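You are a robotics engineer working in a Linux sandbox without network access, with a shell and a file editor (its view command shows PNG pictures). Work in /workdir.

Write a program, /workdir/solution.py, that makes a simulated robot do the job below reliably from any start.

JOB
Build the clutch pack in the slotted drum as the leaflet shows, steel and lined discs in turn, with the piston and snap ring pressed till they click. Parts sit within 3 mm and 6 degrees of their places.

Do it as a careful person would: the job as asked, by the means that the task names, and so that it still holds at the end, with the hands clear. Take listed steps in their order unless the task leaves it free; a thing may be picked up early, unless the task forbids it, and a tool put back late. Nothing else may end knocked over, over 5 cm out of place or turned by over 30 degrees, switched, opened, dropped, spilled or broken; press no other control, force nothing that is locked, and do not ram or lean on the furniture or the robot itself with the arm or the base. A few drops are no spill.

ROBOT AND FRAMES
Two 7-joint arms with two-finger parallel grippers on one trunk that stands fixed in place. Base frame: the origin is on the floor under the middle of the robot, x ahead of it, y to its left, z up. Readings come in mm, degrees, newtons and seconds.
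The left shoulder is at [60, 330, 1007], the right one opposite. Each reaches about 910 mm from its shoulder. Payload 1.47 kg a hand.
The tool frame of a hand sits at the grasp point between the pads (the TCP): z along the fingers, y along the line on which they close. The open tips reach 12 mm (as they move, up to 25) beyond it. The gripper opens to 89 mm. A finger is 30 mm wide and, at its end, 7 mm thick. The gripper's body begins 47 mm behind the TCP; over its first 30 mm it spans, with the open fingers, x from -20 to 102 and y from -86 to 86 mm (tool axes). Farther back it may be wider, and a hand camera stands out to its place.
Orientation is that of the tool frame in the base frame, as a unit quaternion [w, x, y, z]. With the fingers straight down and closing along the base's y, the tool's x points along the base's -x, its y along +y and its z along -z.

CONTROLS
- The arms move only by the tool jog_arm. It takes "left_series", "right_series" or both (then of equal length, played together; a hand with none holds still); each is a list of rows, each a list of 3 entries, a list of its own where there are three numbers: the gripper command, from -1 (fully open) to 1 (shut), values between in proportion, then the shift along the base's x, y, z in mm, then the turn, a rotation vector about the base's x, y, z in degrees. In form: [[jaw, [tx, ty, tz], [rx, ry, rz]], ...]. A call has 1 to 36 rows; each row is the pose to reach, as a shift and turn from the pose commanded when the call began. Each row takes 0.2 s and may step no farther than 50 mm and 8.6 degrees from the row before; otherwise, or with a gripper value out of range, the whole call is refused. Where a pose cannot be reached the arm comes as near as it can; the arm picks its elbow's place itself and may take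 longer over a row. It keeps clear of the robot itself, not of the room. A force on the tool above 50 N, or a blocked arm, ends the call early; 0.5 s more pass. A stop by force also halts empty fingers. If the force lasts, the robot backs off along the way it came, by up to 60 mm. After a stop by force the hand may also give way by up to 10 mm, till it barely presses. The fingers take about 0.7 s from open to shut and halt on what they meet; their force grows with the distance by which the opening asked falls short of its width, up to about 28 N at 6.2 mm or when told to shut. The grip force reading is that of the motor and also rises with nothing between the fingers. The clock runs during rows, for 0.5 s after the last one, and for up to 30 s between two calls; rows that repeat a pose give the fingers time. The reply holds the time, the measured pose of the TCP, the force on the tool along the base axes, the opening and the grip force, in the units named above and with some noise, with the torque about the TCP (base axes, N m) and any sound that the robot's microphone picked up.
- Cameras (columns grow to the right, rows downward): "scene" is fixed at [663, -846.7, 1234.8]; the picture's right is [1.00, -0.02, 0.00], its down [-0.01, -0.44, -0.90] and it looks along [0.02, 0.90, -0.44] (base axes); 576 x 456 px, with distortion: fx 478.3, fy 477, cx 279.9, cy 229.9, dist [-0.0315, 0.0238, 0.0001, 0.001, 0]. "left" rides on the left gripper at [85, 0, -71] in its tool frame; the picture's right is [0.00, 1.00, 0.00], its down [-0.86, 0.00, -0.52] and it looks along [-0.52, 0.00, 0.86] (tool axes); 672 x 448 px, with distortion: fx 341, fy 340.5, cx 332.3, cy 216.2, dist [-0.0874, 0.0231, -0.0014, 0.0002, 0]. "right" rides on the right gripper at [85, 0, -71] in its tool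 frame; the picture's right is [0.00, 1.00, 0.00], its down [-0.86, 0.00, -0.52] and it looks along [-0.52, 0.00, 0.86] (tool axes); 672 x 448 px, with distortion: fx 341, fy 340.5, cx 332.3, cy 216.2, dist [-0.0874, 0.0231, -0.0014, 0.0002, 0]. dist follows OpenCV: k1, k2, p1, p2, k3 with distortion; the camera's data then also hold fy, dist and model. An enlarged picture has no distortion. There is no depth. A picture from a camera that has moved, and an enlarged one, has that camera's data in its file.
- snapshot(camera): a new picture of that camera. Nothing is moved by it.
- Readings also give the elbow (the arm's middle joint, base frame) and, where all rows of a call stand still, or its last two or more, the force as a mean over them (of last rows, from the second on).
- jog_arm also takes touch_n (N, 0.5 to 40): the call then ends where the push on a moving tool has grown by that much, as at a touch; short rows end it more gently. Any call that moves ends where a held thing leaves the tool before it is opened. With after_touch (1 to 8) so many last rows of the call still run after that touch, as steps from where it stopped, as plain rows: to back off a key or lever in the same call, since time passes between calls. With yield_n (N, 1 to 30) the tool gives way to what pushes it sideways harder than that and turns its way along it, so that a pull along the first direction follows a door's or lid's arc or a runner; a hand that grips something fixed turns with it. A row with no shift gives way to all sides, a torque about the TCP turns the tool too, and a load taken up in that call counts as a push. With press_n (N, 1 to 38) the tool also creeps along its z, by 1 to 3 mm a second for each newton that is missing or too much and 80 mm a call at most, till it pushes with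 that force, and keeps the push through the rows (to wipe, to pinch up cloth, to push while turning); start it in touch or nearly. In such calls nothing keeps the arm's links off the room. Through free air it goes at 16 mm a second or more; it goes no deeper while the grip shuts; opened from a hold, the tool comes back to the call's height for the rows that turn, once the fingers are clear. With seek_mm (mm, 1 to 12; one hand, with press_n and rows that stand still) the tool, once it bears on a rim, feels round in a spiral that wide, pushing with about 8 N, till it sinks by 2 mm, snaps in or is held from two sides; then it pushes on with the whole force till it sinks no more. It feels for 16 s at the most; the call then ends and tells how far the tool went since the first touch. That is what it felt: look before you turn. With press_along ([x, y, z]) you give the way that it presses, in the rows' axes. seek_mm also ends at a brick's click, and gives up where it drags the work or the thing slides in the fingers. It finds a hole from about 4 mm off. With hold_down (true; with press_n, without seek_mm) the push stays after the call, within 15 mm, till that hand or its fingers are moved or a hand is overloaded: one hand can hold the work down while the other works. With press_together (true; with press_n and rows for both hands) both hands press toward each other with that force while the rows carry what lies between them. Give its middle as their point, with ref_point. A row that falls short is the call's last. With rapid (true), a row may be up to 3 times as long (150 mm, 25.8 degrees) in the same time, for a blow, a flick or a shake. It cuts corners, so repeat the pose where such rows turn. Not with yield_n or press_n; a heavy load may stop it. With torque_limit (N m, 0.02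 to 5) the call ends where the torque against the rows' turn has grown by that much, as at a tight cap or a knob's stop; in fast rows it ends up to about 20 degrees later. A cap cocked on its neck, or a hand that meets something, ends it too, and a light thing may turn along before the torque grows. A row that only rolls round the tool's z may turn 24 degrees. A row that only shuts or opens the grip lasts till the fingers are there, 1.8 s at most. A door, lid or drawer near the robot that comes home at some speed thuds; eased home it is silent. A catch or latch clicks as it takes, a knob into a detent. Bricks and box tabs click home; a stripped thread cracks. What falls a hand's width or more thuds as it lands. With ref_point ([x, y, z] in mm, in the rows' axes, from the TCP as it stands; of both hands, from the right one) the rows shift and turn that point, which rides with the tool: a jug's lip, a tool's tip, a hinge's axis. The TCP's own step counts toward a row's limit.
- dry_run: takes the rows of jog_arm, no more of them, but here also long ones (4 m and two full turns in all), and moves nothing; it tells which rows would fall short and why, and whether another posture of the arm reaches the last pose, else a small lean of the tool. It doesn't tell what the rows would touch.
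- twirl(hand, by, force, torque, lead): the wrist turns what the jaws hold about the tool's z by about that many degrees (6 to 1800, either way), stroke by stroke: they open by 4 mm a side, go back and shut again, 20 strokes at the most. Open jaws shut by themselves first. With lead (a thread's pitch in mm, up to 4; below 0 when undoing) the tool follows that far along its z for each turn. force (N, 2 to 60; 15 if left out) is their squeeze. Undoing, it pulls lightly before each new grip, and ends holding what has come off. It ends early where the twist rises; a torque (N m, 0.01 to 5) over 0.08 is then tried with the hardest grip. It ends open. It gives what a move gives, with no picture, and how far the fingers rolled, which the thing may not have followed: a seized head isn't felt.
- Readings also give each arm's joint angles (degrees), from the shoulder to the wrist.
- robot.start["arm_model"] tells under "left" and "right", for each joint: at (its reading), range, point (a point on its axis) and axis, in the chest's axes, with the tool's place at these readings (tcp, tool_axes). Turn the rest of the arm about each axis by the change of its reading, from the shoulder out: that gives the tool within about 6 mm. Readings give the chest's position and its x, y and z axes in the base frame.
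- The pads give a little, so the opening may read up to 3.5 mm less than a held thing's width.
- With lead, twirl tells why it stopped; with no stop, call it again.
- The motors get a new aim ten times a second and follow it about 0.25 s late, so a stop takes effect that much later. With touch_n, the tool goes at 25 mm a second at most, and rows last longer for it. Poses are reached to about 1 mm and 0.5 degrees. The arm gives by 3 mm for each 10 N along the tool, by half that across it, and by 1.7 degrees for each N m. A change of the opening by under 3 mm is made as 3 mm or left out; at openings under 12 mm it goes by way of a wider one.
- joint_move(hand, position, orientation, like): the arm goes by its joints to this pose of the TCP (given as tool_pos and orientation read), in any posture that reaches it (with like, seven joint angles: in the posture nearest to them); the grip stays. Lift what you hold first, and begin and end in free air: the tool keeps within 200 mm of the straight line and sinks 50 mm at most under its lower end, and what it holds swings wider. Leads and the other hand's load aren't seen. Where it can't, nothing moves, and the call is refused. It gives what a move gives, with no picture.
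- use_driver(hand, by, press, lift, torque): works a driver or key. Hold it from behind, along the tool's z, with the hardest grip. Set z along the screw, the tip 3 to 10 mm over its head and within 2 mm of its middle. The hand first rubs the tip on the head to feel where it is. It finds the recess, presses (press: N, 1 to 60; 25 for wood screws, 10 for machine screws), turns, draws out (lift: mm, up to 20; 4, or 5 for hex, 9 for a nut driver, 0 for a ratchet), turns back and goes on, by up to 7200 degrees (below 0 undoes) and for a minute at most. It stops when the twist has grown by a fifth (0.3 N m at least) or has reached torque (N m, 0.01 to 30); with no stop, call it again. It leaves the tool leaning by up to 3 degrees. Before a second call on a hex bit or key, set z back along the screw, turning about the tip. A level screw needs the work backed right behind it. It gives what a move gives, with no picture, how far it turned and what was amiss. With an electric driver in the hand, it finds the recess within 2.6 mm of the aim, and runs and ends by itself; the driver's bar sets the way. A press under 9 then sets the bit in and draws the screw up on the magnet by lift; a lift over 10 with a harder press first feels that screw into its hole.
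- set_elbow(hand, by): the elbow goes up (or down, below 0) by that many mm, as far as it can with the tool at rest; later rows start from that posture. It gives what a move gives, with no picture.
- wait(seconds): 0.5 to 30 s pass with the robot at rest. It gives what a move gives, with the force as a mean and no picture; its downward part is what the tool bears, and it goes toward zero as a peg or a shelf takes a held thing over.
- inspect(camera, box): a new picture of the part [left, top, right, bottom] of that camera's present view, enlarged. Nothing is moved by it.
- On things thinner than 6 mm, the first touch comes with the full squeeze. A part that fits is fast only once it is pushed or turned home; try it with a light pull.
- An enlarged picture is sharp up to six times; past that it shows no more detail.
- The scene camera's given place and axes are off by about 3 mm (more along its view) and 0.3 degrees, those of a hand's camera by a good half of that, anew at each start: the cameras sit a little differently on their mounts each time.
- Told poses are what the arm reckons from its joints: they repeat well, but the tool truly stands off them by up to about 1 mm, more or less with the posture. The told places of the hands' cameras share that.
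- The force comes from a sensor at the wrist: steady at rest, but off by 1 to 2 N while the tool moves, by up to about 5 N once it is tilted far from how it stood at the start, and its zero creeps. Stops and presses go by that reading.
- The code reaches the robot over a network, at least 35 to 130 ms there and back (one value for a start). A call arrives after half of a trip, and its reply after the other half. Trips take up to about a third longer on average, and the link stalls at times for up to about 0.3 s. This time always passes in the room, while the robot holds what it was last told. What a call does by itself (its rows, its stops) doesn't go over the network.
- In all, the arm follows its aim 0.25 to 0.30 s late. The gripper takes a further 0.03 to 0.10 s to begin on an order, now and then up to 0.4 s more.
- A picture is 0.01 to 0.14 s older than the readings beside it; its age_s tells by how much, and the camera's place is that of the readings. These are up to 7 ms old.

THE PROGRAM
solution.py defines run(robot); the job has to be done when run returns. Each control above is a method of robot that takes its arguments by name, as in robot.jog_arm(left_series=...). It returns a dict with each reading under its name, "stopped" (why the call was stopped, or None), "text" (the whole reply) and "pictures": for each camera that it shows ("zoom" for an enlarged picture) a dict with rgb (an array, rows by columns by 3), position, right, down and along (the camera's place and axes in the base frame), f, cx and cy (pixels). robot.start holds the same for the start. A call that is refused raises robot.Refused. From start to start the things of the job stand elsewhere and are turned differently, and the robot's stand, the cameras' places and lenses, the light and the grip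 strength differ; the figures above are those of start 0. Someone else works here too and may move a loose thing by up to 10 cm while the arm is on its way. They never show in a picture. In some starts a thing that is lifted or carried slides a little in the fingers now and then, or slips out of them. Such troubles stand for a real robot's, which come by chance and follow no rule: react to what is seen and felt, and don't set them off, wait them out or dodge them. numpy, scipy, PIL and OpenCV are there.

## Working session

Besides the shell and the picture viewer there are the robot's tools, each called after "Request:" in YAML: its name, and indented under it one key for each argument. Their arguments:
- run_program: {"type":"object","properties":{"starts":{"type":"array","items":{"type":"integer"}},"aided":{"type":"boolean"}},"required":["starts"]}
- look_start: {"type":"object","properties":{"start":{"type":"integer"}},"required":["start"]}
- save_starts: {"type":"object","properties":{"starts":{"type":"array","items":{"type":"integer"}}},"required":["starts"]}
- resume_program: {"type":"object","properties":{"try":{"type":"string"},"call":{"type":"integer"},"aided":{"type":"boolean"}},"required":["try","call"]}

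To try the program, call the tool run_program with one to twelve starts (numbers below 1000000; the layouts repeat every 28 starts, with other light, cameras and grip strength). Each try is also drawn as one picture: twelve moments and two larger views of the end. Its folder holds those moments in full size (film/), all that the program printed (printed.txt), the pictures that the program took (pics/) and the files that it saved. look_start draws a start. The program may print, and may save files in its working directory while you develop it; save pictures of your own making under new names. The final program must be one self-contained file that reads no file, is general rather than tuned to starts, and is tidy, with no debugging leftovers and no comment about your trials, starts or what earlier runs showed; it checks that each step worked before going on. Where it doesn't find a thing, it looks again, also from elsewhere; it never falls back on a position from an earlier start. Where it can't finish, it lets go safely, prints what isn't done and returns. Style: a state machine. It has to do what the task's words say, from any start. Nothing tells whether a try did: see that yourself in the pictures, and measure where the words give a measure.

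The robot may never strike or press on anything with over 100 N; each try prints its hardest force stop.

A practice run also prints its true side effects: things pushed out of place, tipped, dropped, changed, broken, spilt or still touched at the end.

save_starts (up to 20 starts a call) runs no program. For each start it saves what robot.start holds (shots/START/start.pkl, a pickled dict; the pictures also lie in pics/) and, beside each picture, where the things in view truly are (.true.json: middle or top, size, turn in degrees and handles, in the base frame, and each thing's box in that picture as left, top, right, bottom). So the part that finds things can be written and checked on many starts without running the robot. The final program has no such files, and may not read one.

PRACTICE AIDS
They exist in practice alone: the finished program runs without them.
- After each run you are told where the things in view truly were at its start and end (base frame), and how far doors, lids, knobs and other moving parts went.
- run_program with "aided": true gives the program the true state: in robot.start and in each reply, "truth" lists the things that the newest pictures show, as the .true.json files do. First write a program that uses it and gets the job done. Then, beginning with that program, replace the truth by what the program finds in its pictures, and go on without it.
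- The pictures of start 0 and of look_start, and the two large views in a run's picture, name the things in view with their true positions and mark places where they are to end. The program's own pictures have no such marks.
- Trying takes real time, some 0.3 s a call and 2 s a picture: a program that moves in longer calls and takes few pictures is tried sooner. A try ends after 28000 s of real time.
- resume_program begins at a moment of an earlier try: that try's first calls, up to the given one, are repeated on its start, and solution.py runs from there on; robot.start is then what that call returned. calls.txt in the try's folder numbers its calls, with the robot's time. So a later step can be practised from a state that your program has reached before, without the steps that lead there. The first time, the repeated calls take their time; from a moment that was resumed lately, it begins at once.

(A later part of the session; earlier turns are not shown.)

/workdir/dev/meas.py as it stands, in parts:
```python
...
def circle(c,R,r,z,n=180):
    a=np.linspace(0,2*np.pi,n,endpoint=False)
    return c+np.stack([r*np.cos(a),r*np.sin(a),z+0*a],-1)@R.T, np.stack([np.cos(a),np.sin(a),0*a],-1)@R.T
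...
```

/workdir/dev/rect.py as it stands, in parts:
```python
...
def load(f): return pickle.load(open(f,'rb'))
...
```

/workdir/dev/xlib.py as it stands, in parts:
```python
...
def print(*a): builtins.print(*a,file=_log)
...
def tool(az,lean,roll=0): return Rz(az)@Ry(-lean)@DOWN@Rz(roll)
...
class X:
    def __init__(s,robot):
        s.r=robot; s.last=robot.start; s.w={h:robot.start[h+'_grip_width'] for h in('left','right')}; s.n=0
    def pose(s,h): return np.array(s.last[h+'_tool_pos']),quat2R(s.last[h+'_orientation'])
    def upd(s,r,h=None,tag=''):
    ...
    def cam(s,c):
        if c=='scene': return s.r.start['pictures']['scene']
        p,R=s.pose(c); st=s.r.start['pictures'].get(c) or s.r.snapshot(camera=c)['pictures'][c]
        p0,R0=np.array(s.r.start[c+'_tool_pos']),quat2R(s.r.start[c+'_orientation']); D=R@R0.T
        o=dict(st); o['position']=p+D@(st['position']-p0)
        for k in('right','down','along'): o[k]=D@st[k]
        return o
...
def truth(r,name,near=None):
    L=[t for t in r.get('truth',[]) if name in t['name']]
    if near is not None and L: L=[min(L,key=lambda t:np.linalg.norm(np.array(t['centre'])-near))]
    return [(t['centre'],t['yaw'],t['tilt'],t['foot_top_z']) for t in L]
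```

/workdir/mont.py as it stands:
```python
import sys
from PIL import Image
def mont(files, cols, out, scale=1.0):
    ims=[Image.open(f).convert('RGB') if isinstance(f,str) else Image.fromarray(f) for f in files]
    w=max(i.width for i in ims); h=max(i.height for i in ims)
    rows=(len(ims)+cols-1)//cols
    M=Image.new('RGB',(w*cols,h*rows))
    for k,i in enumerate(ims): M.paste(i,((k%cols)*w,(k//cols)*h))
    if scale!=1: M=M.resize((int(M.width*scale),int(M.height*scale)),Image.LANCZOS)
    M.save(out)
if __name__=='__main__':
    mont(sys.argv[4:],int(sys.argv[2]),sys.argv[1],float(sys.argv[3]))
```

View /workdir/tmp/a.png

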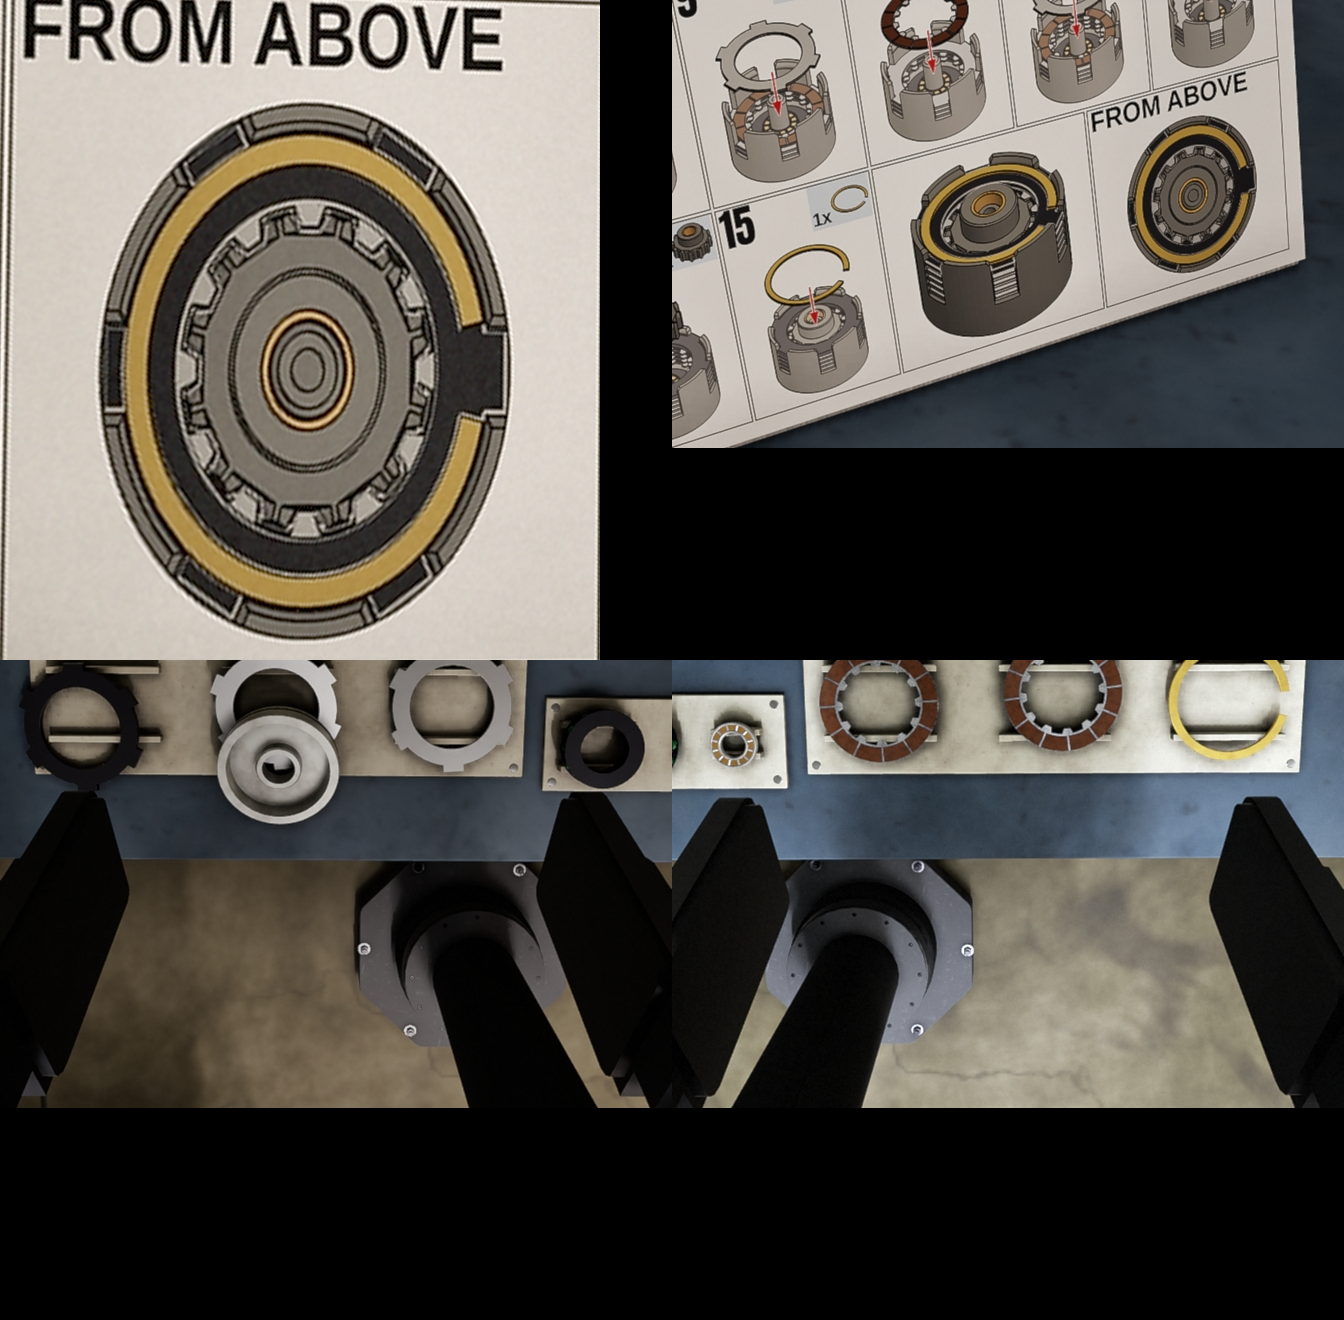

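```bash
cd /workdir; mkdir -p src; cat > src/10_geometry.py <<'EOF'
"""Builds the clutch pack in the slotted drum, in the leaflet's order.

Lengths are in mm, angles in degrees, forces in N. Parts are found by fitting their outlines
to the hand cameras' pictures. Discs and the snap ring are carried on fingers spread inside
their bore, the other parts are pinched. The hands lean outwards to reach the drum.
"""
from dataclasses import dataclass, field

import cv2
import numpy as np
from scipy.spatial.transform import Rotation

# ---------------------------------------------------------------------------------------------
# Geometry
# ---------------------------------------------------------------------------------------------
UP = np.array([0.0, 0.0, 1.0])


def sin(angle):
    return np.sin(np.radians(angle))


def cos(angle):
    return np.cos(np.radians(angle))


def wrap(angle, period=360.0):
    return (angle + period / 2) % period - period / 2


def unit(v):
    return v / np.maximum(np.linalg.norm(v, axis=-1, keepdims=True), 1e-9)


def heading(v):
    return np.degrees(np.arctan2(v[..., 1], v[..., 0]))


def turn(vector):
    return Rotation.from_rotvec(vector, degrees=True).as_matrix()


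def turn_between(first, second):
    return Rotation.from_matrix(second @ first.T).as_rotvec(degrees=True)


def spin(angle):
    c, s = cos(angle), sin(angle)
    return np.array([[c, -s, 0.0], [s, c, 0.0], [0.0, 0.0, 1.0]])


def tool_axes(direction, lean, roll=0.0):
    """Fingers down, their tips leaning towards direction, with the camera on that side."""
    c, s = cos(lean), sin(lean)
    axes = spin(direction) @ np.array([[c, 0.0, s], [0.0, -1.0, 0.0], [s, 0.0, -c]])
    return axes @ turn([roll, 0.0, 0.0]) if roll else axes


class Pose:
    """A place c with axes R."""

    def __init__(self, c, R=None):
        self.c = np.array(c, float)
        self.R = np.eye(3) if R is None else R

    def __matmul__(self, other):
        return Pose(self.world(other.c), self.R @ other.R)

    def world(self, points):
        return self.c + np.asarray(points) @ self.R.T

    def local(self, points):
        return (np.asarray(points) - self.c) @ self.R

    def inverse(self):
        return Pose(-self.c @ self.R, self.R.T)

    def shifted(self, by):
        return Pose(self.c + by, self.R)

    def raised(self, height):
        return self.shifted(UP * height)

    def spun(self, angle):
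        return Pose(self.c, self.R @ spin(angle))

    def level(self):
        return Pose(self.c, spin(self.yaw))

    @property
    def tilt(self):
        return float(np.degrees(np.arccos(np.clip(self.R[2, 2], -1, 1))))

    @property
    def yaw(self):
        R = self.R
        return float(np.degrees(np.arctan2(R[1, 0] - R[0, 1], R[0, 0] + R[1, 1])))


def apart(a, b):
    """Level distance of two points."""
    return float(np.linalg.norm((np.asarray(a) - b)[:2]))


def angle_between(a, b):
    return float(np.degrees(np.arccos(np.clip(unit(a) @ unit(b), -1, 1))))


EOF
cat > src/20_parts.py <<'EOF'
# ---------------------------------------------------------------------------------------------
# The parts. Each has its origin in the middle of its top face and x along a lug, tooth or gap.
# An outline has a row for each edge point: place (3), tangent (3), height of the wall under the
# edge, and whether the point tells the part's yaw. The material lies left of the tangent.
# ---------------------------------------------------------------------------------------------
def arc(radius, z=0.0, wall=0.0, start=0.0, end=360.0, bore=False, telling=False):
    count = max(2, int(abs(end - start) / 360 * np.clip(3.5 * radius, 36, 120)))
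    a = start + (np.arange(count) + 0.5) * (end - start) / count
    way, one = (-1.0 if bore else 1.0), np.ones(count)
    return np.column_stack([radius * cos(a), radius * sin(a), z * one, -way * sin(a),
                            way * cos(a), 0 * one, wall * one, telling * one])


def chain(corners, wall=0.0, step=1.6):
    rows = []
    for a, b in zip(np.array(corners, float), np.array(corners[1:], float)):
        count = max(1, int(np.linalg.norm(b - a) / step))
        for share in (np.arange(count) + 0.75) / (count + 0.5):
            rows.append([*(a + share * (b - a)), *unit(b - a), wall, 1.0])
    return np.array(rows)


def around(count, *pieces):
    rows, copies = np.vstack(pieces), []
    for k in range(count):
        R = spin(360 * k / count)
        copies.append(np.column_stack([rows[:, :3] @ R.T, rows[:, 3:6] @ R.T, rows[:, 6:]]))
    return np.vstack(copies)


def lugged_outline(thickness):
    lug = [(43.7, -7.5, 0), (49.1, -7.5, 0), (49.1, 7.5, 0), (43.7, 7.5, 0)]
    return np.vstack([arc(31.5, 0, thickness, bore=True),
                      around(6, arc(44.3, 0, thickness, 11, 49), chain(lug, thickness))])


def lined_outline():
    tooth = [(30.0, 3.7, -0.4), (26.5, 2.35, -0.4), (26.5, -2.35, -0.4), (30.0, -3.7, -0.4)]
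    groove = [chain([(33.5, y, 0), (42.5, y, 0)], step=3) for y in (-0.75, 0.75)]
    return np.vstack([arc(43.4, 0, 2.4), arc(32.2, bore=True),
                      around(12, chain(tooth, step=2), *groove)])


def snap_outline():
    ends = [chain([(r * cos(a), r * sin(a), 0) for r in radii], step=0.8)
            for a, radii in ((12, (37.9, 44.4)), (-12, (44.4, 37.9)))]
    return np.vstack([arc(44.4, 0, 2, 14, 346), arc(37.9, 0, 2, 14, 346, bore=True), *ends])


def race_outline():
    roller = [chain([(12.0, y, 0), (15.2, y, 0)]) for y in (-0.8, 0.8)]
    return np.vstack([arc(17.0, 0, 3.5), arc(15.5), arc(10.8), arc(9.3, 0, 3.5, bore=True),
                      around(12, *roller)])


def hub_outline():
    spline = [(25.4, -2.9, -13), (29.3, -1.7, -14.5), (29.3, 1.7, -14.5), (25.4, 2.9, -13)]
    return np.vstack([arc(9.3, bore=True), arc(11.2), arc(17.3), arc(18.5, -1.2),
                      around(12, chain(spline, step=1.2), arc(25.5, -13, 0, 8, 22))])


def drum_outline():
    rims = [arc(r, z, 0, 13, 47) for r, z in ((50, 0), (47.3, 0), (45, -2.5))]
    ends = [chain([(46.4, y, 0), (49, y, 0)], step=1) for y in (-9.7, 9.7)]
    sides = [chain([(x, y, -4), (x, y, -32)], step=4) for x in (44.2, 49.3) for y in (-8.2, 8.2)]
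    floors = [arc(r, -34, 0, -8, 8, telling=True) for r in (45, 50)]
    return np.vstack([arc(3.9, -2), arc(7.2, -2), arc(9, -4),
                      around(6, *rims, *ends, *sides, *floors)])


@dataclass(eq=False)
class Kind:
    name: str
    outline: np.ndarray
    solids: list            # rings of material: inner radius, outer radius, bottom, top
    circles: tuple          # radii to look for from afar
    face: tuple             # radii between which the top face has its colour
    colour: str
    period: float = 0.0     # symmetry about its axis; 0 when round
    phase: float = 0.0      # yaw that it takes in the drum
    rest: float = 14.0      # usual height of its top face over the bench
    bore: float = 0.0       # radius in which the fingers spread
    boss: tuple = ()        # or what they pinch: radius, bottom, top
    radius: float = field(init=False)
    height: float = field(init=False)

    def __post_init__(self):
        self.radius = max(solid[1] for solid in self.solids)
        self.height = -min(solid[2] for solid in self.solids)


PISTON = Kind("piston", np.vstack([arc(44.4, 0, 18), arc(37.6, bore=True), arc(15.9, -3),
                                   arc(12.2, -3, bore=True)]),
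              [(37.6, 44.4, -18, 0), (12.2, 44.4, -18, -12), (12.2, 15.9, -18, -3)],
              (44.4, 37.6, 14.0), (39, 43), "grey", rest=30, boss=(15.9, -12, -3))
SPRING = Kind("spring pack", np.vstack([arc(29.6, 0, 9), arc(17.6, 0, 9, bore=True)]),
              [(17.6, 29.6, -9, 0)], (29.6, 17.6), (20, 27), "black", rest=21, boss=(29.6, -9, 0))
RACE = Kind("thrust race", race_outline(), [(9.3, 17, -4, 0)], (16.3, 10.2), (12, 15), "amber",
            period=30, phase=15, rest=16, boss=(17, -4, 0))
STEEL = Kind("steel disc", lugged_outline(2.4), [(31.5, 47, -2.4, 0)], (44.3, 31.5), (34, 42),
             "grey", period=60, bore=31.5)
LINED = Kind("lined disc", lined_outline(), [(26.5, 43.4, -2.4, 0)], (43.4, 32.2), (34, 42),
             "red", period=30, bore=26.5)
BACKING = Kind("backing disc", lugged_outline(4), [(31.5, 47, -4, 0)], (44.3, 31.5), (34, 42),
               "black", period=60, rest=16, bore=31.5)
HUB = Kind("hub", hub_outline(), [(9.3, 18.5, -13, 0), (9.3, 29.5, -33, -13)], (10.2, 17.8),
           (9.9, 10.7), "yellow", period=30, phase=15, rest=42, boss=(18.5, -13, 0))
SNAP = Kind("snap ring", snap_outline(), [(37.9, 44.4, -2, 0)], (44.4, 37.9), (40, 42.5), "yellow",
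            period=360, bore=37.9)
DRUM = Kind("drum", drum_outline(), [(45, 50, -72, 0), (0, 9, -72, -2), (0, 50, -72, -49)],
            (50, 46.5, 7.2, 3.9), (48, 49.5), "dark", period=60, rest=77)
LOOSE_KINDS = (PISTON, SPRING, RACE, STEEL, LINED, BACKING, HUB, SNAP)
LEAFLET_ORDER = (PISTON, SPRING, RACE) + (STEEL, LINED) * 4 + (BACKING, HUB, SNAP)


@dataclass(eq=False)
class Thing:
    kind: Kind
    pose: Pose
    score: float = 0.0

    def distance(self, points):
        """Signed distance of points from its material."""
        p = self.pose.local(points)
        r, z = np.hypot(p[..., 0], p[..., 1]), p[..., 2]
        nearest = np.inf
        for r0, r1, z0, z1 in self.kind.solids:
            across = np.maximum(r0 - r, r - r1) if r0 else r - r1
            along = np.maximum(z0 - z, z - z1)
            outside = np.hypot(np.maximum(across, 0), np.maximum(along, 0))
            nearest = np.minimum(nearest, outside + np.minimum(np.maximum(across, along), 0))
        return nearest

    def hides(self, points, eye, margin=0.0):
        """Which points it hides from an eye."""
        p, e = self.pose.local(points), self.pose.local(eye)
        slope = (e - p)[:, :2] / np.maximum(e[2] - p[:, 2:], 1e-3)
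        hidden = np.zeros(len(p), bool)
        for r0, r1, z0, z1 in self.kind.solids:
            low, high = np.maximum(z0 - p[:, 2], 1.0), z1 - p[:, 2]
            radii = [np.linalg.norm(p[:, :2] + slope * (low + k * (high - low))[:, None], axis=1)
                     for k in (0, 0.25, 0.5, 0.75, 1)]
            hidden |= ((high > 1.0) & (np.max(radii, 0) > r0 - margin)
                       & (np.min(radii, 0) < r1 + margin))
        return hidden


# ---------------------------------------------------------------------------------------------
# The hand, in tool axes
# ---------------------------------------------------------------------------------------------
FULL_OPEN = 89.0
PAD_HALF, PAD_THICK = 15.0, 7.0
SHOULDER_TO_WRIST, WRIST_TO_TCP, WRIST_OFFSET = 648.9, 247.0, 76.0


def tip_reach(opening):
    """How far the finger tips lie beyond the TCP; the fingers swing on 55 mm links."""
    return np.sqrt(55.0 ** 2 - (opening / 2 - 9.0) ** 2) - 30.04


def finger_blocks(opening):
    """Corners of the convex pieces of both fingers: pad, backing, knuckle and outer link."""
    def block(half, profile):
        return np.array([(x, opening / 2 + y, tip_reach(opening) - back)
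                         for x in (-half, half) for y, back in profile])

    blocks = [block(PAD_HALF, [(0, 0), (PAD_THICK, 0), (PAD_THICK, 38), (0, 38)]),
              block(7.5, [(7, 9), (13.5, 9), (13.5, 38), (7, 38)]),
              block(15, [(3, 37), (14, 37), (17, 43), (14, 72), (0, 72)]),
              block(7.5, [(14, 38), (48, 62), (50, 72), (14, 52)])]
    return blocks + [b * [1, -1, 1] for b in blocks]


EOF
cat > src/30_vision.py <<'EOF'
# ---------------------------------------------------------------------------------------------
# Vision
# ---------------------------------------------------------------------------------------------
class View:
    """An enlarged (undistorted) picture with its camera, and the fingers that stand in it."""

    def __init__(self, picture, tool=None, opening=FULL_OPEN, offset=np.zeros(3)):
        self.rgb = np.asarray(picture["rgb"])
        self.f, self.middle = picture["f"], np.array([picture["cx"], picture["cy"]])
        self.axes = np.array([picture[key] for key in ("right", "down", "along")], float)
        self.eye = np.array(picture["position"], float) + (0 if tool is None else tool.R @ offset)
        self.tone = cv2.GaussianBlur(np.log(self.rgb.astype(np.float32) + 14), (0, 0), 0.8)
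        self.tool = tool
        self.free = np.zeros(self.rgb.shape[:2], np.uint8)
        self.free[3:-3, 3:-3] = 1
        for block in finger_blocks(opening) if tool is not None else ():
            grown = block + 1.2 * np.sign(block - block.mean(0))
            hull = cv2.convexHull(np.round(self.pixels(tool.world(grown))).astype(np.int32))
            cv2.fillConvexPoly(self.free, hull, 0)

    def pixels(self, points):
        p = (points - self.eye) @ self.axes.T
        return self.middle + self.f * p[..., :2] / np.maximum(p[..., 2:], 1.0)

    def scale(self, point):
        """Pixels to the millimetre at a point."""
        return self.f / max((point - self.eye) @ self.axes[2], 1.0)

    def onto_level(self, pixels, z):
        rays = np.column_stack([(pixels - self.middle) / self.f, np.ones(len(pixels))]) @ self.axes
        return self.eye + rays * (z - self.eye[2]) / np.minimum(rays[:, 2:], -0.05)

    def sample(self, pixels, picture=None):
        pixels = pixels.astype(np.float32)
        picture = self.tone if picture is None else picture
        return cv2.remap(picture, pixels[..., 0], pixels[..., 1], cv2.INTER_LINEAR)

    def shows(self, points):
        return self.sample(self.pixels(points)[None], self.free)[0] > 0

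    def edges_across(self, points, tangents, reach):
        """Edges met on lines across an outline, within reach (mm) of its points.

        Gives the edges' offsets (mm) and strengths (0 to 1), and for each point the direction in
        space whose motion changes the offset.
        """
        scale = self.scale(points.mean(0))
        pixels = self.pixels(points)
        along = unit(self.pixels(points + 0.1 * tangents) - pixels)
        across = np.column_stack([along[:, 1], -along[:, 0]])
        steps = np.arange(-np.ceil(reach * scale) - 2, np.ceil(reach * scale) + 3)
        line = pixels[:, None] + across[:, None] * steps[:, None]
        side = along[:, None] * np.clip(0.45 * scale, 0.8, 2.0)
        tone = (self.sample(line - side) + self.sample(line) + self.sample(line + side)) / 3
        slope = np.linalg.norm(tone[:, 2:] - tone[:, :-2], axis=2)
        before, here, after = slope[:, :-2], slope[:, 1:-1], slope[:, 2:]
        peak = (here >= before) & (here > after)
        fine = 0.5 * (after - before) / np.maximum(2 * here - before - after, 1e-6)
        offsets = (steps[2:-2] + np.clip(fine, -0.5, 0.5)) / scale
        strengths = peak * here ** 2 / (here ** 2 + 0.11 ** 2)
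        p = (points - self.eye) @ self.axes.T
        sway = np.column_stack([across, -(across * p[:, :2]).sum(1) / p[:, 2]])
        return offsets, strengths, (sway * self.f / p[:, 2:] / scale) @ self.axes


def visible_edges(kind, pose, view, screens=()):
    """Points and tangents of the outline that a view should show, and which of them tell yaw."""
    rows = kind.outline
    eye = pose.local(view.eye)
    outward = np.column_stack([rows[:, 4], -rows[:, 3], np.zeros(len(rows))])
    facing = (outward * unit(eye - rows[:, :3])).sum(1)
    feet = rows[rows[:, 6] * facing * view.scale(pose.c) > 2.0].copy()
    feet[:, 2] -= feet[:, 6]
    rows = np.vstack([rows, feet])
    points, tangents = pose.world(rows[:, :3]), rows[:, 3:6] @ pose.R.T
    seen = view.shows(points) & ~Thing(kind, pose).hides(points, view.eye, -0.8)
    seen &= np.abs((tangents * unit(view.eye - points)).sum(1)) < 0.97
    for screen in screens:
        seen &= ~screen.hides(points, view.eye, 0.8)
    return points[seen], tangents[seen], rows[seen, 7] > 0


def settle(offsets, strengths, jacobian, widths, stiffness):
    """The step that lays an outline on the edges near it, narrowing what counts as near."""
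    step = np.zeros(jacobian.shape[1])
    for width in widths:
        pull = strengths * np.exp(-0.5 * ((offsets - (jacobian @ step)[:, None]) / width) ** 2)
        total = pull.sum(1)
        aim = (pull * offsets).sum(1) / (total + 1e-9)
        weighted = jacobian * (total / (total + 0.25))[:, None]
        step = np.linalg.solve(weighted.T @ jacobian + np.diag(stiffness), weighted.T @ aim)
    return step


def agreement(kind, pose, views, screens=(), telling_only=False):
    """Share of the outline that lies on edges, and how many of its points are in view."""
    hits = [np.zeros(0)]
    for view in views:
        points, tangents, telling = visible_edges(kind, pose, view, screens)
        if telling_only:
            points, tangents = points[telling], tangents[telling]
        if len(points):
            width = max(0.3, 0.8 / view.scale(pose.c))
            offsets, strengths, _ = view.edges_across(points, tangents, 2 * width)
            hits.append((strengths * np.exp(-0.5 * (offsets / width) ** 2)).max(1))
    hits = np.concatenate(hits)
    return float(hits.sum() / (len(hits) + 10)), len(hits)


def fit(kind, pose, views, widths, screens=(), free="xyztw", round_only=False):
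    """Moves a pose till its outline lies on the pictures' edges.

    free names what may change: x, y, z, t(ilt) and w (yaw). With round_only the edges that tell
    the yaw are left out.
    """
    stiffness = np.array([0.05 if key in free else 1e9 for key in "xyzttw"])
    if round_only or not kind.period:
        stiffness[5] = 1e9
    for width in widths:
        reach = 2.5 * width + 0.3
        found = []
        for view in views:
            points, tangents, telling = visible_edges(kind, pose, view, screens)
            if round_only:
                points, tangents = points[~telling], tangents[~telling]
            if len(points) > 10:
                offsets, strengths, sway = view.edges_across(points, tangents, reach)
                best = np.argsort(-strengths * np.exp(-0.1 * (offsets / width) ** 2), 1)[:, :4]
                turning = np.cross(points - pose.c, sway) @ pose.R / kind.radius
                found.append((np.take_along_axis(offsets, best, 1)[:, :3],
                              np.take_along_axis(strengths, best, 1)[:, :3],
                              np.hstack([sway, turning])))
        if not found:
            break
        offsets, strengths, jacobian = (np.vstack(column) for column in zip(*found))
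        step = settle(offsets, strengths, jacobian, width * np.linspace(1, 0.7, 4),
                      stiffness + 0.3 * width ** 2)
        pose = Pose(pose.c + step[:3], pose.R @ turn(np.degrees(step[3:] / kind.radius)))
    return pose


def best_yaw(kind, pose, views, screens=()):
    """The pose turned about its own axis to where lugs, teeth or gap show."""
    if not kind.period:
        return pose
    if kind is SNAP:
        angles = np.arange(0, 360, 2.0)
        ring = pose.world(41.2 * np.column_stack([cos(angles), sin(angles), 0 * angles]))
        votes = np.zeros(len(angles))
        for view in views:
            seen = view.shows(ring) & ~np.any([s.hides(ring, view.eye, 1) for s in screens], 0)
            tone = view.sample(view.pixels(ring)[None])[0]
            yellow = tone[:, :2].mean(1) - tone[:, 2]
            if seen.sum() > 30:
                votes += seen * np.clip(np.median(yellow[seen]) - yellow - 0.2, -0.2, 0.3)
        gap = sum(np.roll(votes, k) for k in range(-5, 6))
        return pose.spun(angles[np.argmax(gap)])
    angles = np.arange(0, kind.period, 2.0) - kind.period / 2
    scores = [agreement(kind, pose.spun(a), views, screens, True)[0] for a in angles]
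    return pose.spun(angles[np.argmax(scores)])


COARSE, FINE = (2.5, 1.6, 1.0, 0.6), (0.8, 0.5, 0.3, 0.2)


def refine(kind, pose, views, screens=(), free="xyztw"):
    """A close fit from a pose that is good to about a millimetre and a few degrees."""
    pose = fit(kind, pose, views, (1.2,) + FINE, screens, free)
    return Thing(kind, pose, agreement(kind, pose, views, screens)[0])


def locate(kind, pose, views, screens=(), tilts=(13.0,)):
    """A close fit from a rough place, whatever the tilt and yaw."""
    free = "xyzw" if kind is DRUM else "xyztw"
    starts = [pose]
    for tilt in tilts if "t" in free else ():
        starts += [Pose(pose.c, turn([tilt * cos(a), tilt * sin(a), 0]) @ pose.level().R)
                   for a in range(0, 360, 60)]
    fits = [fit(kind, start, views, COARSE, screens, free, True) for start in starts]
    fits.sort(key=lambda p: -round_agreement(kind, p, views, screens))
    best = None
    for k, rough in enumerate(fits[:3]):
        if any(angle_between(rough.R[:, 2], other.R[:, 2]) < 2 for other in fits[:k]):
            continue
        thing = refine(kind, best_yaw(kind, rough, views, screens), views, screens, free)
        if best is None or thing.score > best.score:
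            best = thing
    return best


def round_agreement(kind, pose, views, screens):
    share, count = agreement(kind, pose, views, screens)
    if not kind.period:
        return share
    telling, told = agreement(kind, pose, views, screens, True)
    return (share * (count + 10) - telling * (told + 10)) / (count - told + 10)


EOF
cat > dev/off.py <<'EOF'
import sys,glob,pickle,time,os; sys.path.insert(0,'/workdir')
from mont import mont
for _f in sorted(glob.glob('/workdir/src/*.py')): exec(compile(open(_f).read(),_f,'exec'))
np.set_printoptions(precision=2,suppress=True,linewidth=170)
def _pose(st,h):
    q=st[h+'_orientation']; return Pose(st[h+'_tool_pos'],Rotation.from_quat([q[1],q[2],q[3],q[0]]).as_matrix())
def load_view(f,off=None):
    d=pickle.load(open(f,'rb')); st=d['state']; pic=d['pic']
    h=min(('left','right'),key=lambda h:np.linalg.norm(np.array(st[h+'_tool_pos'])-pic['position']))
    v=View(pic,_pose(st,h),st[h+'_grip_width'],np.zeros(3) if off is None else off[h]); v.hand=h; v.pic=pic; v.w=st[h+'_grip_width']; return v
NAMES={'apply piston':PISTON,'return spring pack':SPRING,'needle thrust race':RACE,'lugged steel disc':STEEL,'lined disc':LINED,'thick backing disc':BACKING,'splined hub':HUB,'snap ring':SNAP,'slotted drum':DRUM}
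def draw(view,things,screens=(),gain=1.4,mask=True):
    im=np.clip(255*(view.rgb/255.)**(1/gain),0,255).astype(np.uint8).copy()
    if mask:
        e=cv2.morphologyEx(view.free,cv2.MORPH_GRADIENT,np.ones((2,2),np.uint8))>0; im[e]=(255,0,255)
    for t in things:
        p,_,tell=visible_edges(t.kind,t.pose,view,screens)
        for (u,v),k in zip(view.pixels(p),tell): cv2.circle(im,(int(u*8),int(v*8)),7,(0,255,255) if k else (0,255,0),-1,cv2.LINE_AA,3)
        u,v=view.pixels(t.pose.c); cv2.putText(im,f'{t.kind.name[:5]} {t.score:.2f}',(int(u)-30,int(v)),0,.45,(255,60,60),1)
    return im
RUNS=sorted(glob.glob('/workdir/runs/010_start*'))+['/workdir/runs/009_start8']
EOF
cat > dev/t1.py <<'EOF'
exec(open('/workdir/dev/off.py').read())
res={}
for r in RUNS:
    T=pickle.load(open(r+'/truth.pkl','rb'))
    dy=[t for t in T if 'race' in t['name']][0]['centre'][1]+42; dy=round(dy/50)*50
    for f in sorted(glob.glob(r+'/*_a.pkl')):
        n=os.path.basename(f)[:-6]
        if not os.path.exists(f[:-5]+'b.pkl') or 'leaf' in n: continue
        vs=[load_view(f),load_view(f[:-5]+'b.pkl')]
        if 'drum' in n: t={'name':'slotted drum','centre':[745,dy,791],'size':[0,0,72],'tilt':0,'yaw':-90}
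        else:
            c=vs[0].onto_level(np.array([[336,224.]]),770)[0]
            t=min([t for t in T if n[:-1] in t['name']],key=lambda t:apart(t['centre'],c))
        k=NAMES[t['name']]; t0=time.time()
        th=locate(k,Pose(np.array(t['centre'])+[0,0,t['size'][2]/2]),vs)
        mid=th.pose.world([0,0,-k.height/2])
        res.setdefault(k.name,[]).append((r,n,th.pose.c,th.pose.R))
        print(r[-7:],n.ljust(9),vs[0].hand[0],mid-t['centre'],f"tilt {th.pose.tilt:.1f}/{t['tilt']} yaw {wrap(th.pose.yaw-t['yaw'],k.period or 1):.1f} sc {th.score:.2f} {time.time()-t0:.1f}s")
pickle.dump(res,open('/workdir/tmp/fits.pkl','wb'))
EOF
python3 dev/t1.py > tmp/t1.txt; sort -k2,2 -s tmp/t1.txt | awk '{k=substr($2,1,4); if(c[k]++<9) print}'
```

```text
_start1 backing1  l [-0.74  1.09 -0.72] tilt 7.2/7 yaw -0.0 sc 0.72 0.1s
start10 backing1  l [ 0.06 -1.26  0.03] tilt 0.8/0 yaw 0.4 sc 0.75 0.2s
start11 backing1  l [1.45 1.16 0.71] tilt 6.7/7 yaw 0.3 sc 0.67 0.2s
start12 backing1  l [-0.22 -0.13  0.93] tilt 1.0/0 yaw 0.4 sc 0.70 0.1s
start13 backing1  l [0.85 2.31 1.66] tilt 1.3/0 yaw -0.1 sc 0.74 0.2s
_start2 backing1  l [ 0.77 -3.31  1.41] tilt 0.3/0 yaw -0.1 sc 0.78 0.2s
_start3 backing1  l [-2.18  2.45  0.05] tilt 0.5/0 yaw -0.6 sc 0.75 0.1s
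_start4 backing1  l [0.66 1.   0.83] tilt 0.8/0 yaw 0.0 sc 0.77 0.1s
_start5 backing1  l [-0.95  1.83 -1.54] tilt 1.4/0 yaw 0.1 sc 0.62 0.1s
_start1 drumleft  l [-0.87  1.91 -0.56] tilt 0.0/0 yaw -0.4 sc 0.62 0.1s
start10 drumleft  l [ 0.3  -0.81  0.44] tilt 0.0/0 yaw -0.7 sc 0.58 0.1s
start11 drumleft  l [1.68 0.39 0.76] tilt 0.0/0 yaw -0.9 sc 0.55 0.1s
start12 drumleft  l [-0.3   0.32  0.71] tilt 0.0/0 yaw 0.0 sc 0.62 0.1s
start13 drumleft  l [0.95 0.65 1.84] tilt 0.0/0 yaw 0.4 sc 0.57 0.1s
_start2 drumleft  l [-0.83 -1.76 -5.02] tilt 0.0/0 yaw -1.3 sc 0.34 0.1s
_start3 drumleft  l [-1.36  2.18  0.04] tilt 0.0/0 yaw -0.7 sc 0.64 0.1s
_start4 drumleft  l [1.33 0.06 0.39] tilt 0.0/0 yaw -1.0 sc 0.52 0.1s
_start5 drumleft  l [ 1.31  1.73 -2.22] tilt 0.0/0 yaw 0.9 sc 0.48 0.1s
_start1 hub1      r [1.32 0.14 0.81] tilt 0.2/0 yaw 11.3 sc 0.45 0.2s
start10 hub1      r [-0.77 -0.26 -0.31] tilt 1.0/0 yaw 11.4 sc 0.49 0.2s
start11 hub1      r [-0.11  1.04  0.42] tilt 0.4/0 yaw 11.1 sc 0.49 0.2s
start12 hub1      r [ 0.88 -1.11  1.09] tilt 18.2/19 yaw -11.5 sc 0.54 0.2s
start13 hub1      r [-1.64  1.29 -3.34] tilt 2.2/0 yaw 12.4 sc 0.54 0.1s
_start2 hub1      r [-0.14  1.16 -2.64] tilt 0.9/0 yaw 11.8 sc 0.53 0.2s
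_start3 hub1      r [1.51 0.83 3.84] tilt 0.8/0 yaw 11.9 sc 0.48 0.2s
_start4 hub1      r [-2.63  1.07 -1.58] tilt 1.9/2 yaw -11.6 sc 0.55 0.2s
_start5 hub1      r [0.25 1.71 0.99] tilt 6.8/19 yaw -9.8 sc 0.28 0.2s
_start1 lined1    r [0.89 0.43 0.31] tilt 0.3/0 yaw -0.3 sc 0.81 0.2s
start10 lined1    r [-1.48  0.69 -1.52] tilt 0.1/0 yaw 0.3 sc 0.85 0.1s
start11 lined1    r [-0.62  1.03 -1.25] tilt 0.3/0 yaw 0.0 sc 0.85 0.1s
start12 lined1    r [ 0.88 -1.18  0.02] tilt 19.3/19 yaw 0.5 sc 0.71 0.2s
start13 lined1    r [-1.57  0.48 -4.35] tilt 0.3/0 yaw 0.4 sc 0.85 0.1s
_start2 lined1    r [-0.8   1.38 -5.32] tilt 0.3/0 yaw 0.2 sc 0.79 0.1s
_start3 lined1    r [1.4  1.6  3.25] tilt 0.6/0 yaw 0.1 sc 0.88 0.1s
_start4 lined1    r [-2.35  0.48 -3.06] tilt 0.7/0 yaw 0.1 sc 0.63 0.1s
_start5 lined1    r [ 1.2  -0.14 -1.44] tilt 9.2/9 yaw 0.3 sc 0.89 0.2s
_start1 piston1   l [-1.16  1.63 -1.41] tilt 13.5/14 yaw -0.0 sc 0.65 0.2s
start10 piston1   l [-0.18 -1.11  0.23] tilt 16.8/17 yaw 0.2 sc 0.59 0.2s
start11 piston1   l [1.96 0.73 0.51] tilt 0.8/0 yaw -0.2 sc 0.54 0.2s
start12 piston1   l [-0.53  0.25  1.09] tilt 0.3/0 yaw -0.0 sc 0.62 0.1s
start13 piston1   l [0.02 2.07 0.79] tilt 2.9/0 yaw 0.2 sc 0.53 0.2s
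_start2 piston1   l [-0.05 -3.32  0.88] tilt 1.8/2 yaw -0.5 sc 0.58 0.2s
_start3 piston1   l [-1.79  1.7  -0.71] tilt 6.9/7 yaw 0.1 sc 0.63 0.2s
_start4 piston1   l [0.34 0.32 0.74] tilt 2.7/0 yaw 0.3 sc 0.57 0.2s
_start5 piston1   l [-0.33  2.4  -2.28] tilt 1.9/0 yaw 0.2 sc 0.53 0.2s
_start1 race1     r [ 1.21 -0.22 -0.85] tilt 0.7/0 yaw 15.0 sc 0.81 0.2s
start10 race1     r [-0.74  0.08 -0.88] tilt 2.0/0 yaw 14.6 sc 0.77 0.1s
start11 race1     r [-1.8   0.41 -0.81] tilt 3.2/0 yaw 15.0 sc 0.75 0.1s
start12 race1     r [ 0.51 -1.54 -0.62] tilt 0.6/0 yaw 14.8 sc 0.81 0.2s
start13 race1     r [-1.8  -0.42 -3.99] tilt 2.3/0 yaw -14.8 sc 0.81 0.2s
_start2 race1     r [-0.52  0.6  -4.25] tilt 3.4/0 yaw -14.7 sc 0.80 0.2s
_start3 race1     r [1.23 1.01 2.97] tilt 0.5/0 yaw 14.8 sc 0.81 0.2s
_start4 race1     r [-2.12 -0.14 -3.35] tilt 2.0/0 yaw -14.8 sc 0.82 0.1s
_start5 race1     r [ 1.26  0.56 -1.12] tilt 1.0/0 yaw -15.0 sc 0.82 0.2s
_start1 snap1     r [ 1.63 -0.9   1.07] tilt 4.9/7 yaw -0.6 sc 0.65 0.1s
start10 snap1     r [-0.42  0.2  -0.31] tilt 9.5/9 yaw 0.5 sc 0.66 0.1s
start11 snap1     r [ 0.18  0.71 -0.78] tilt 7.7/9 yaw -0.3 sc 0.70 0.1s
start12 snap1     r [-0.04 -2.61  1.61] tilt 7.2/7 yaw -0.4 sc 0.69 0.1s
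start13 snap1     r [-1.51  0.96 -2.71] tilt 1.1/0 yaw 0.2 sc 0.74 0.1s
_start2 snap1     r [-0.09  0.91 -4.15] tilt 1.5/0 yaw -0.1 sc 0.61 0.1s
_start3 snap1     r [2.46 0.35 3.71] tilt 7.8/10 yaw -0.5 sc 0.63 0.1s
_start4 snap1     r [-2.25  0.49 -1.72] tilt 1.4/0 yaw -0.5 sc 0.79 0.1s
_start5 snap1     r [ 1.66 -0.48  0.06] tilt 18.4/19 yaw -13.6 sc 0.64 0.1s
_start1 spring1   l [-0.99  1.82 -0.37] tilt 1.2/0 yaw -0.0 sc 0.70 0.1s
start10 spring1   l [-0.3  -0.66  0.02] tilt 1.6/0 yaw -0.1 sc 0.72 0.1s
start11 spring1   l [1.51 0.25 1.11] tilt 1.5/0 yaw 0.2 sc 0.64 0.1s
start12 spring1   l [0.32 0.59 0.56] tilt 1.8/0 yaw -0.3 sc 0.74 0.1s
start13 spring1   l [0.97 0.67 1.18] tilt 3.1/0 yaw -0.4 sc 0.76 0.1s
_start2 spring1   l [-1.04 -2.43  1.04] tilt 1.8/0 yaw -0.2 sc 0.80 0.1s
_start3 spring1   l [-1.46  2.08  0.22] tilt 1.4/0 yaw -0.0 sc 0.75 0.1s
_start4 spring1   l [ 1.21 -0.16  0.59] tilt 3.0/0 yaw -0.0 sc 0.79 0.1s
_start5 spring1   l [ 0.67  1.96 -2.05] tilt 1.8/0 yaw 0.1 sc 0.66 0.1s
_start1 steel1    l [-1.1   1.52 -1.46] tilt 13.8/14 yaw 0.8 sc 0.54 0.2s
start10 steel1    l [ 0.56 -0.58 -0.68] tilt 8.3/8 yaw 0.1 sc 0.67 0.1s
start11 steel1    l [ 1.65  0.82 -0.1 ] tilt 1.0/0 yaw 0.0 sc 0.62 0.1s
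start12 steel1    l [-0.48  0.09  0.35] tilt 0.6/0 yaw 0.0 sc 0.67 0.2s
start13 steel1    l [1.4  1.19 1.44] tilt 1.2/0 yaw -0.5 sc 0.72 0.2s
_start2 steel1    l [-0.58 -3.48  0.83] tilt 0.6/0 yaw -0.2 sc 0.73 0.1s
_start3 steel1    l [-1.66  2.17 -0.36] tilt 1.4/0 yaw -0.1 sc 0.67 0.2s
_start4 steel1    l [0.54 0.27 0.5 ] tilt 6.9/7 yaw -0.2 sc 0.74 0.1s
_start5 steel1    l [ 0.03  1.96 -2.2 ] tilt 7.0/7 yaw 0.0 sc 0.56 0.2s
```

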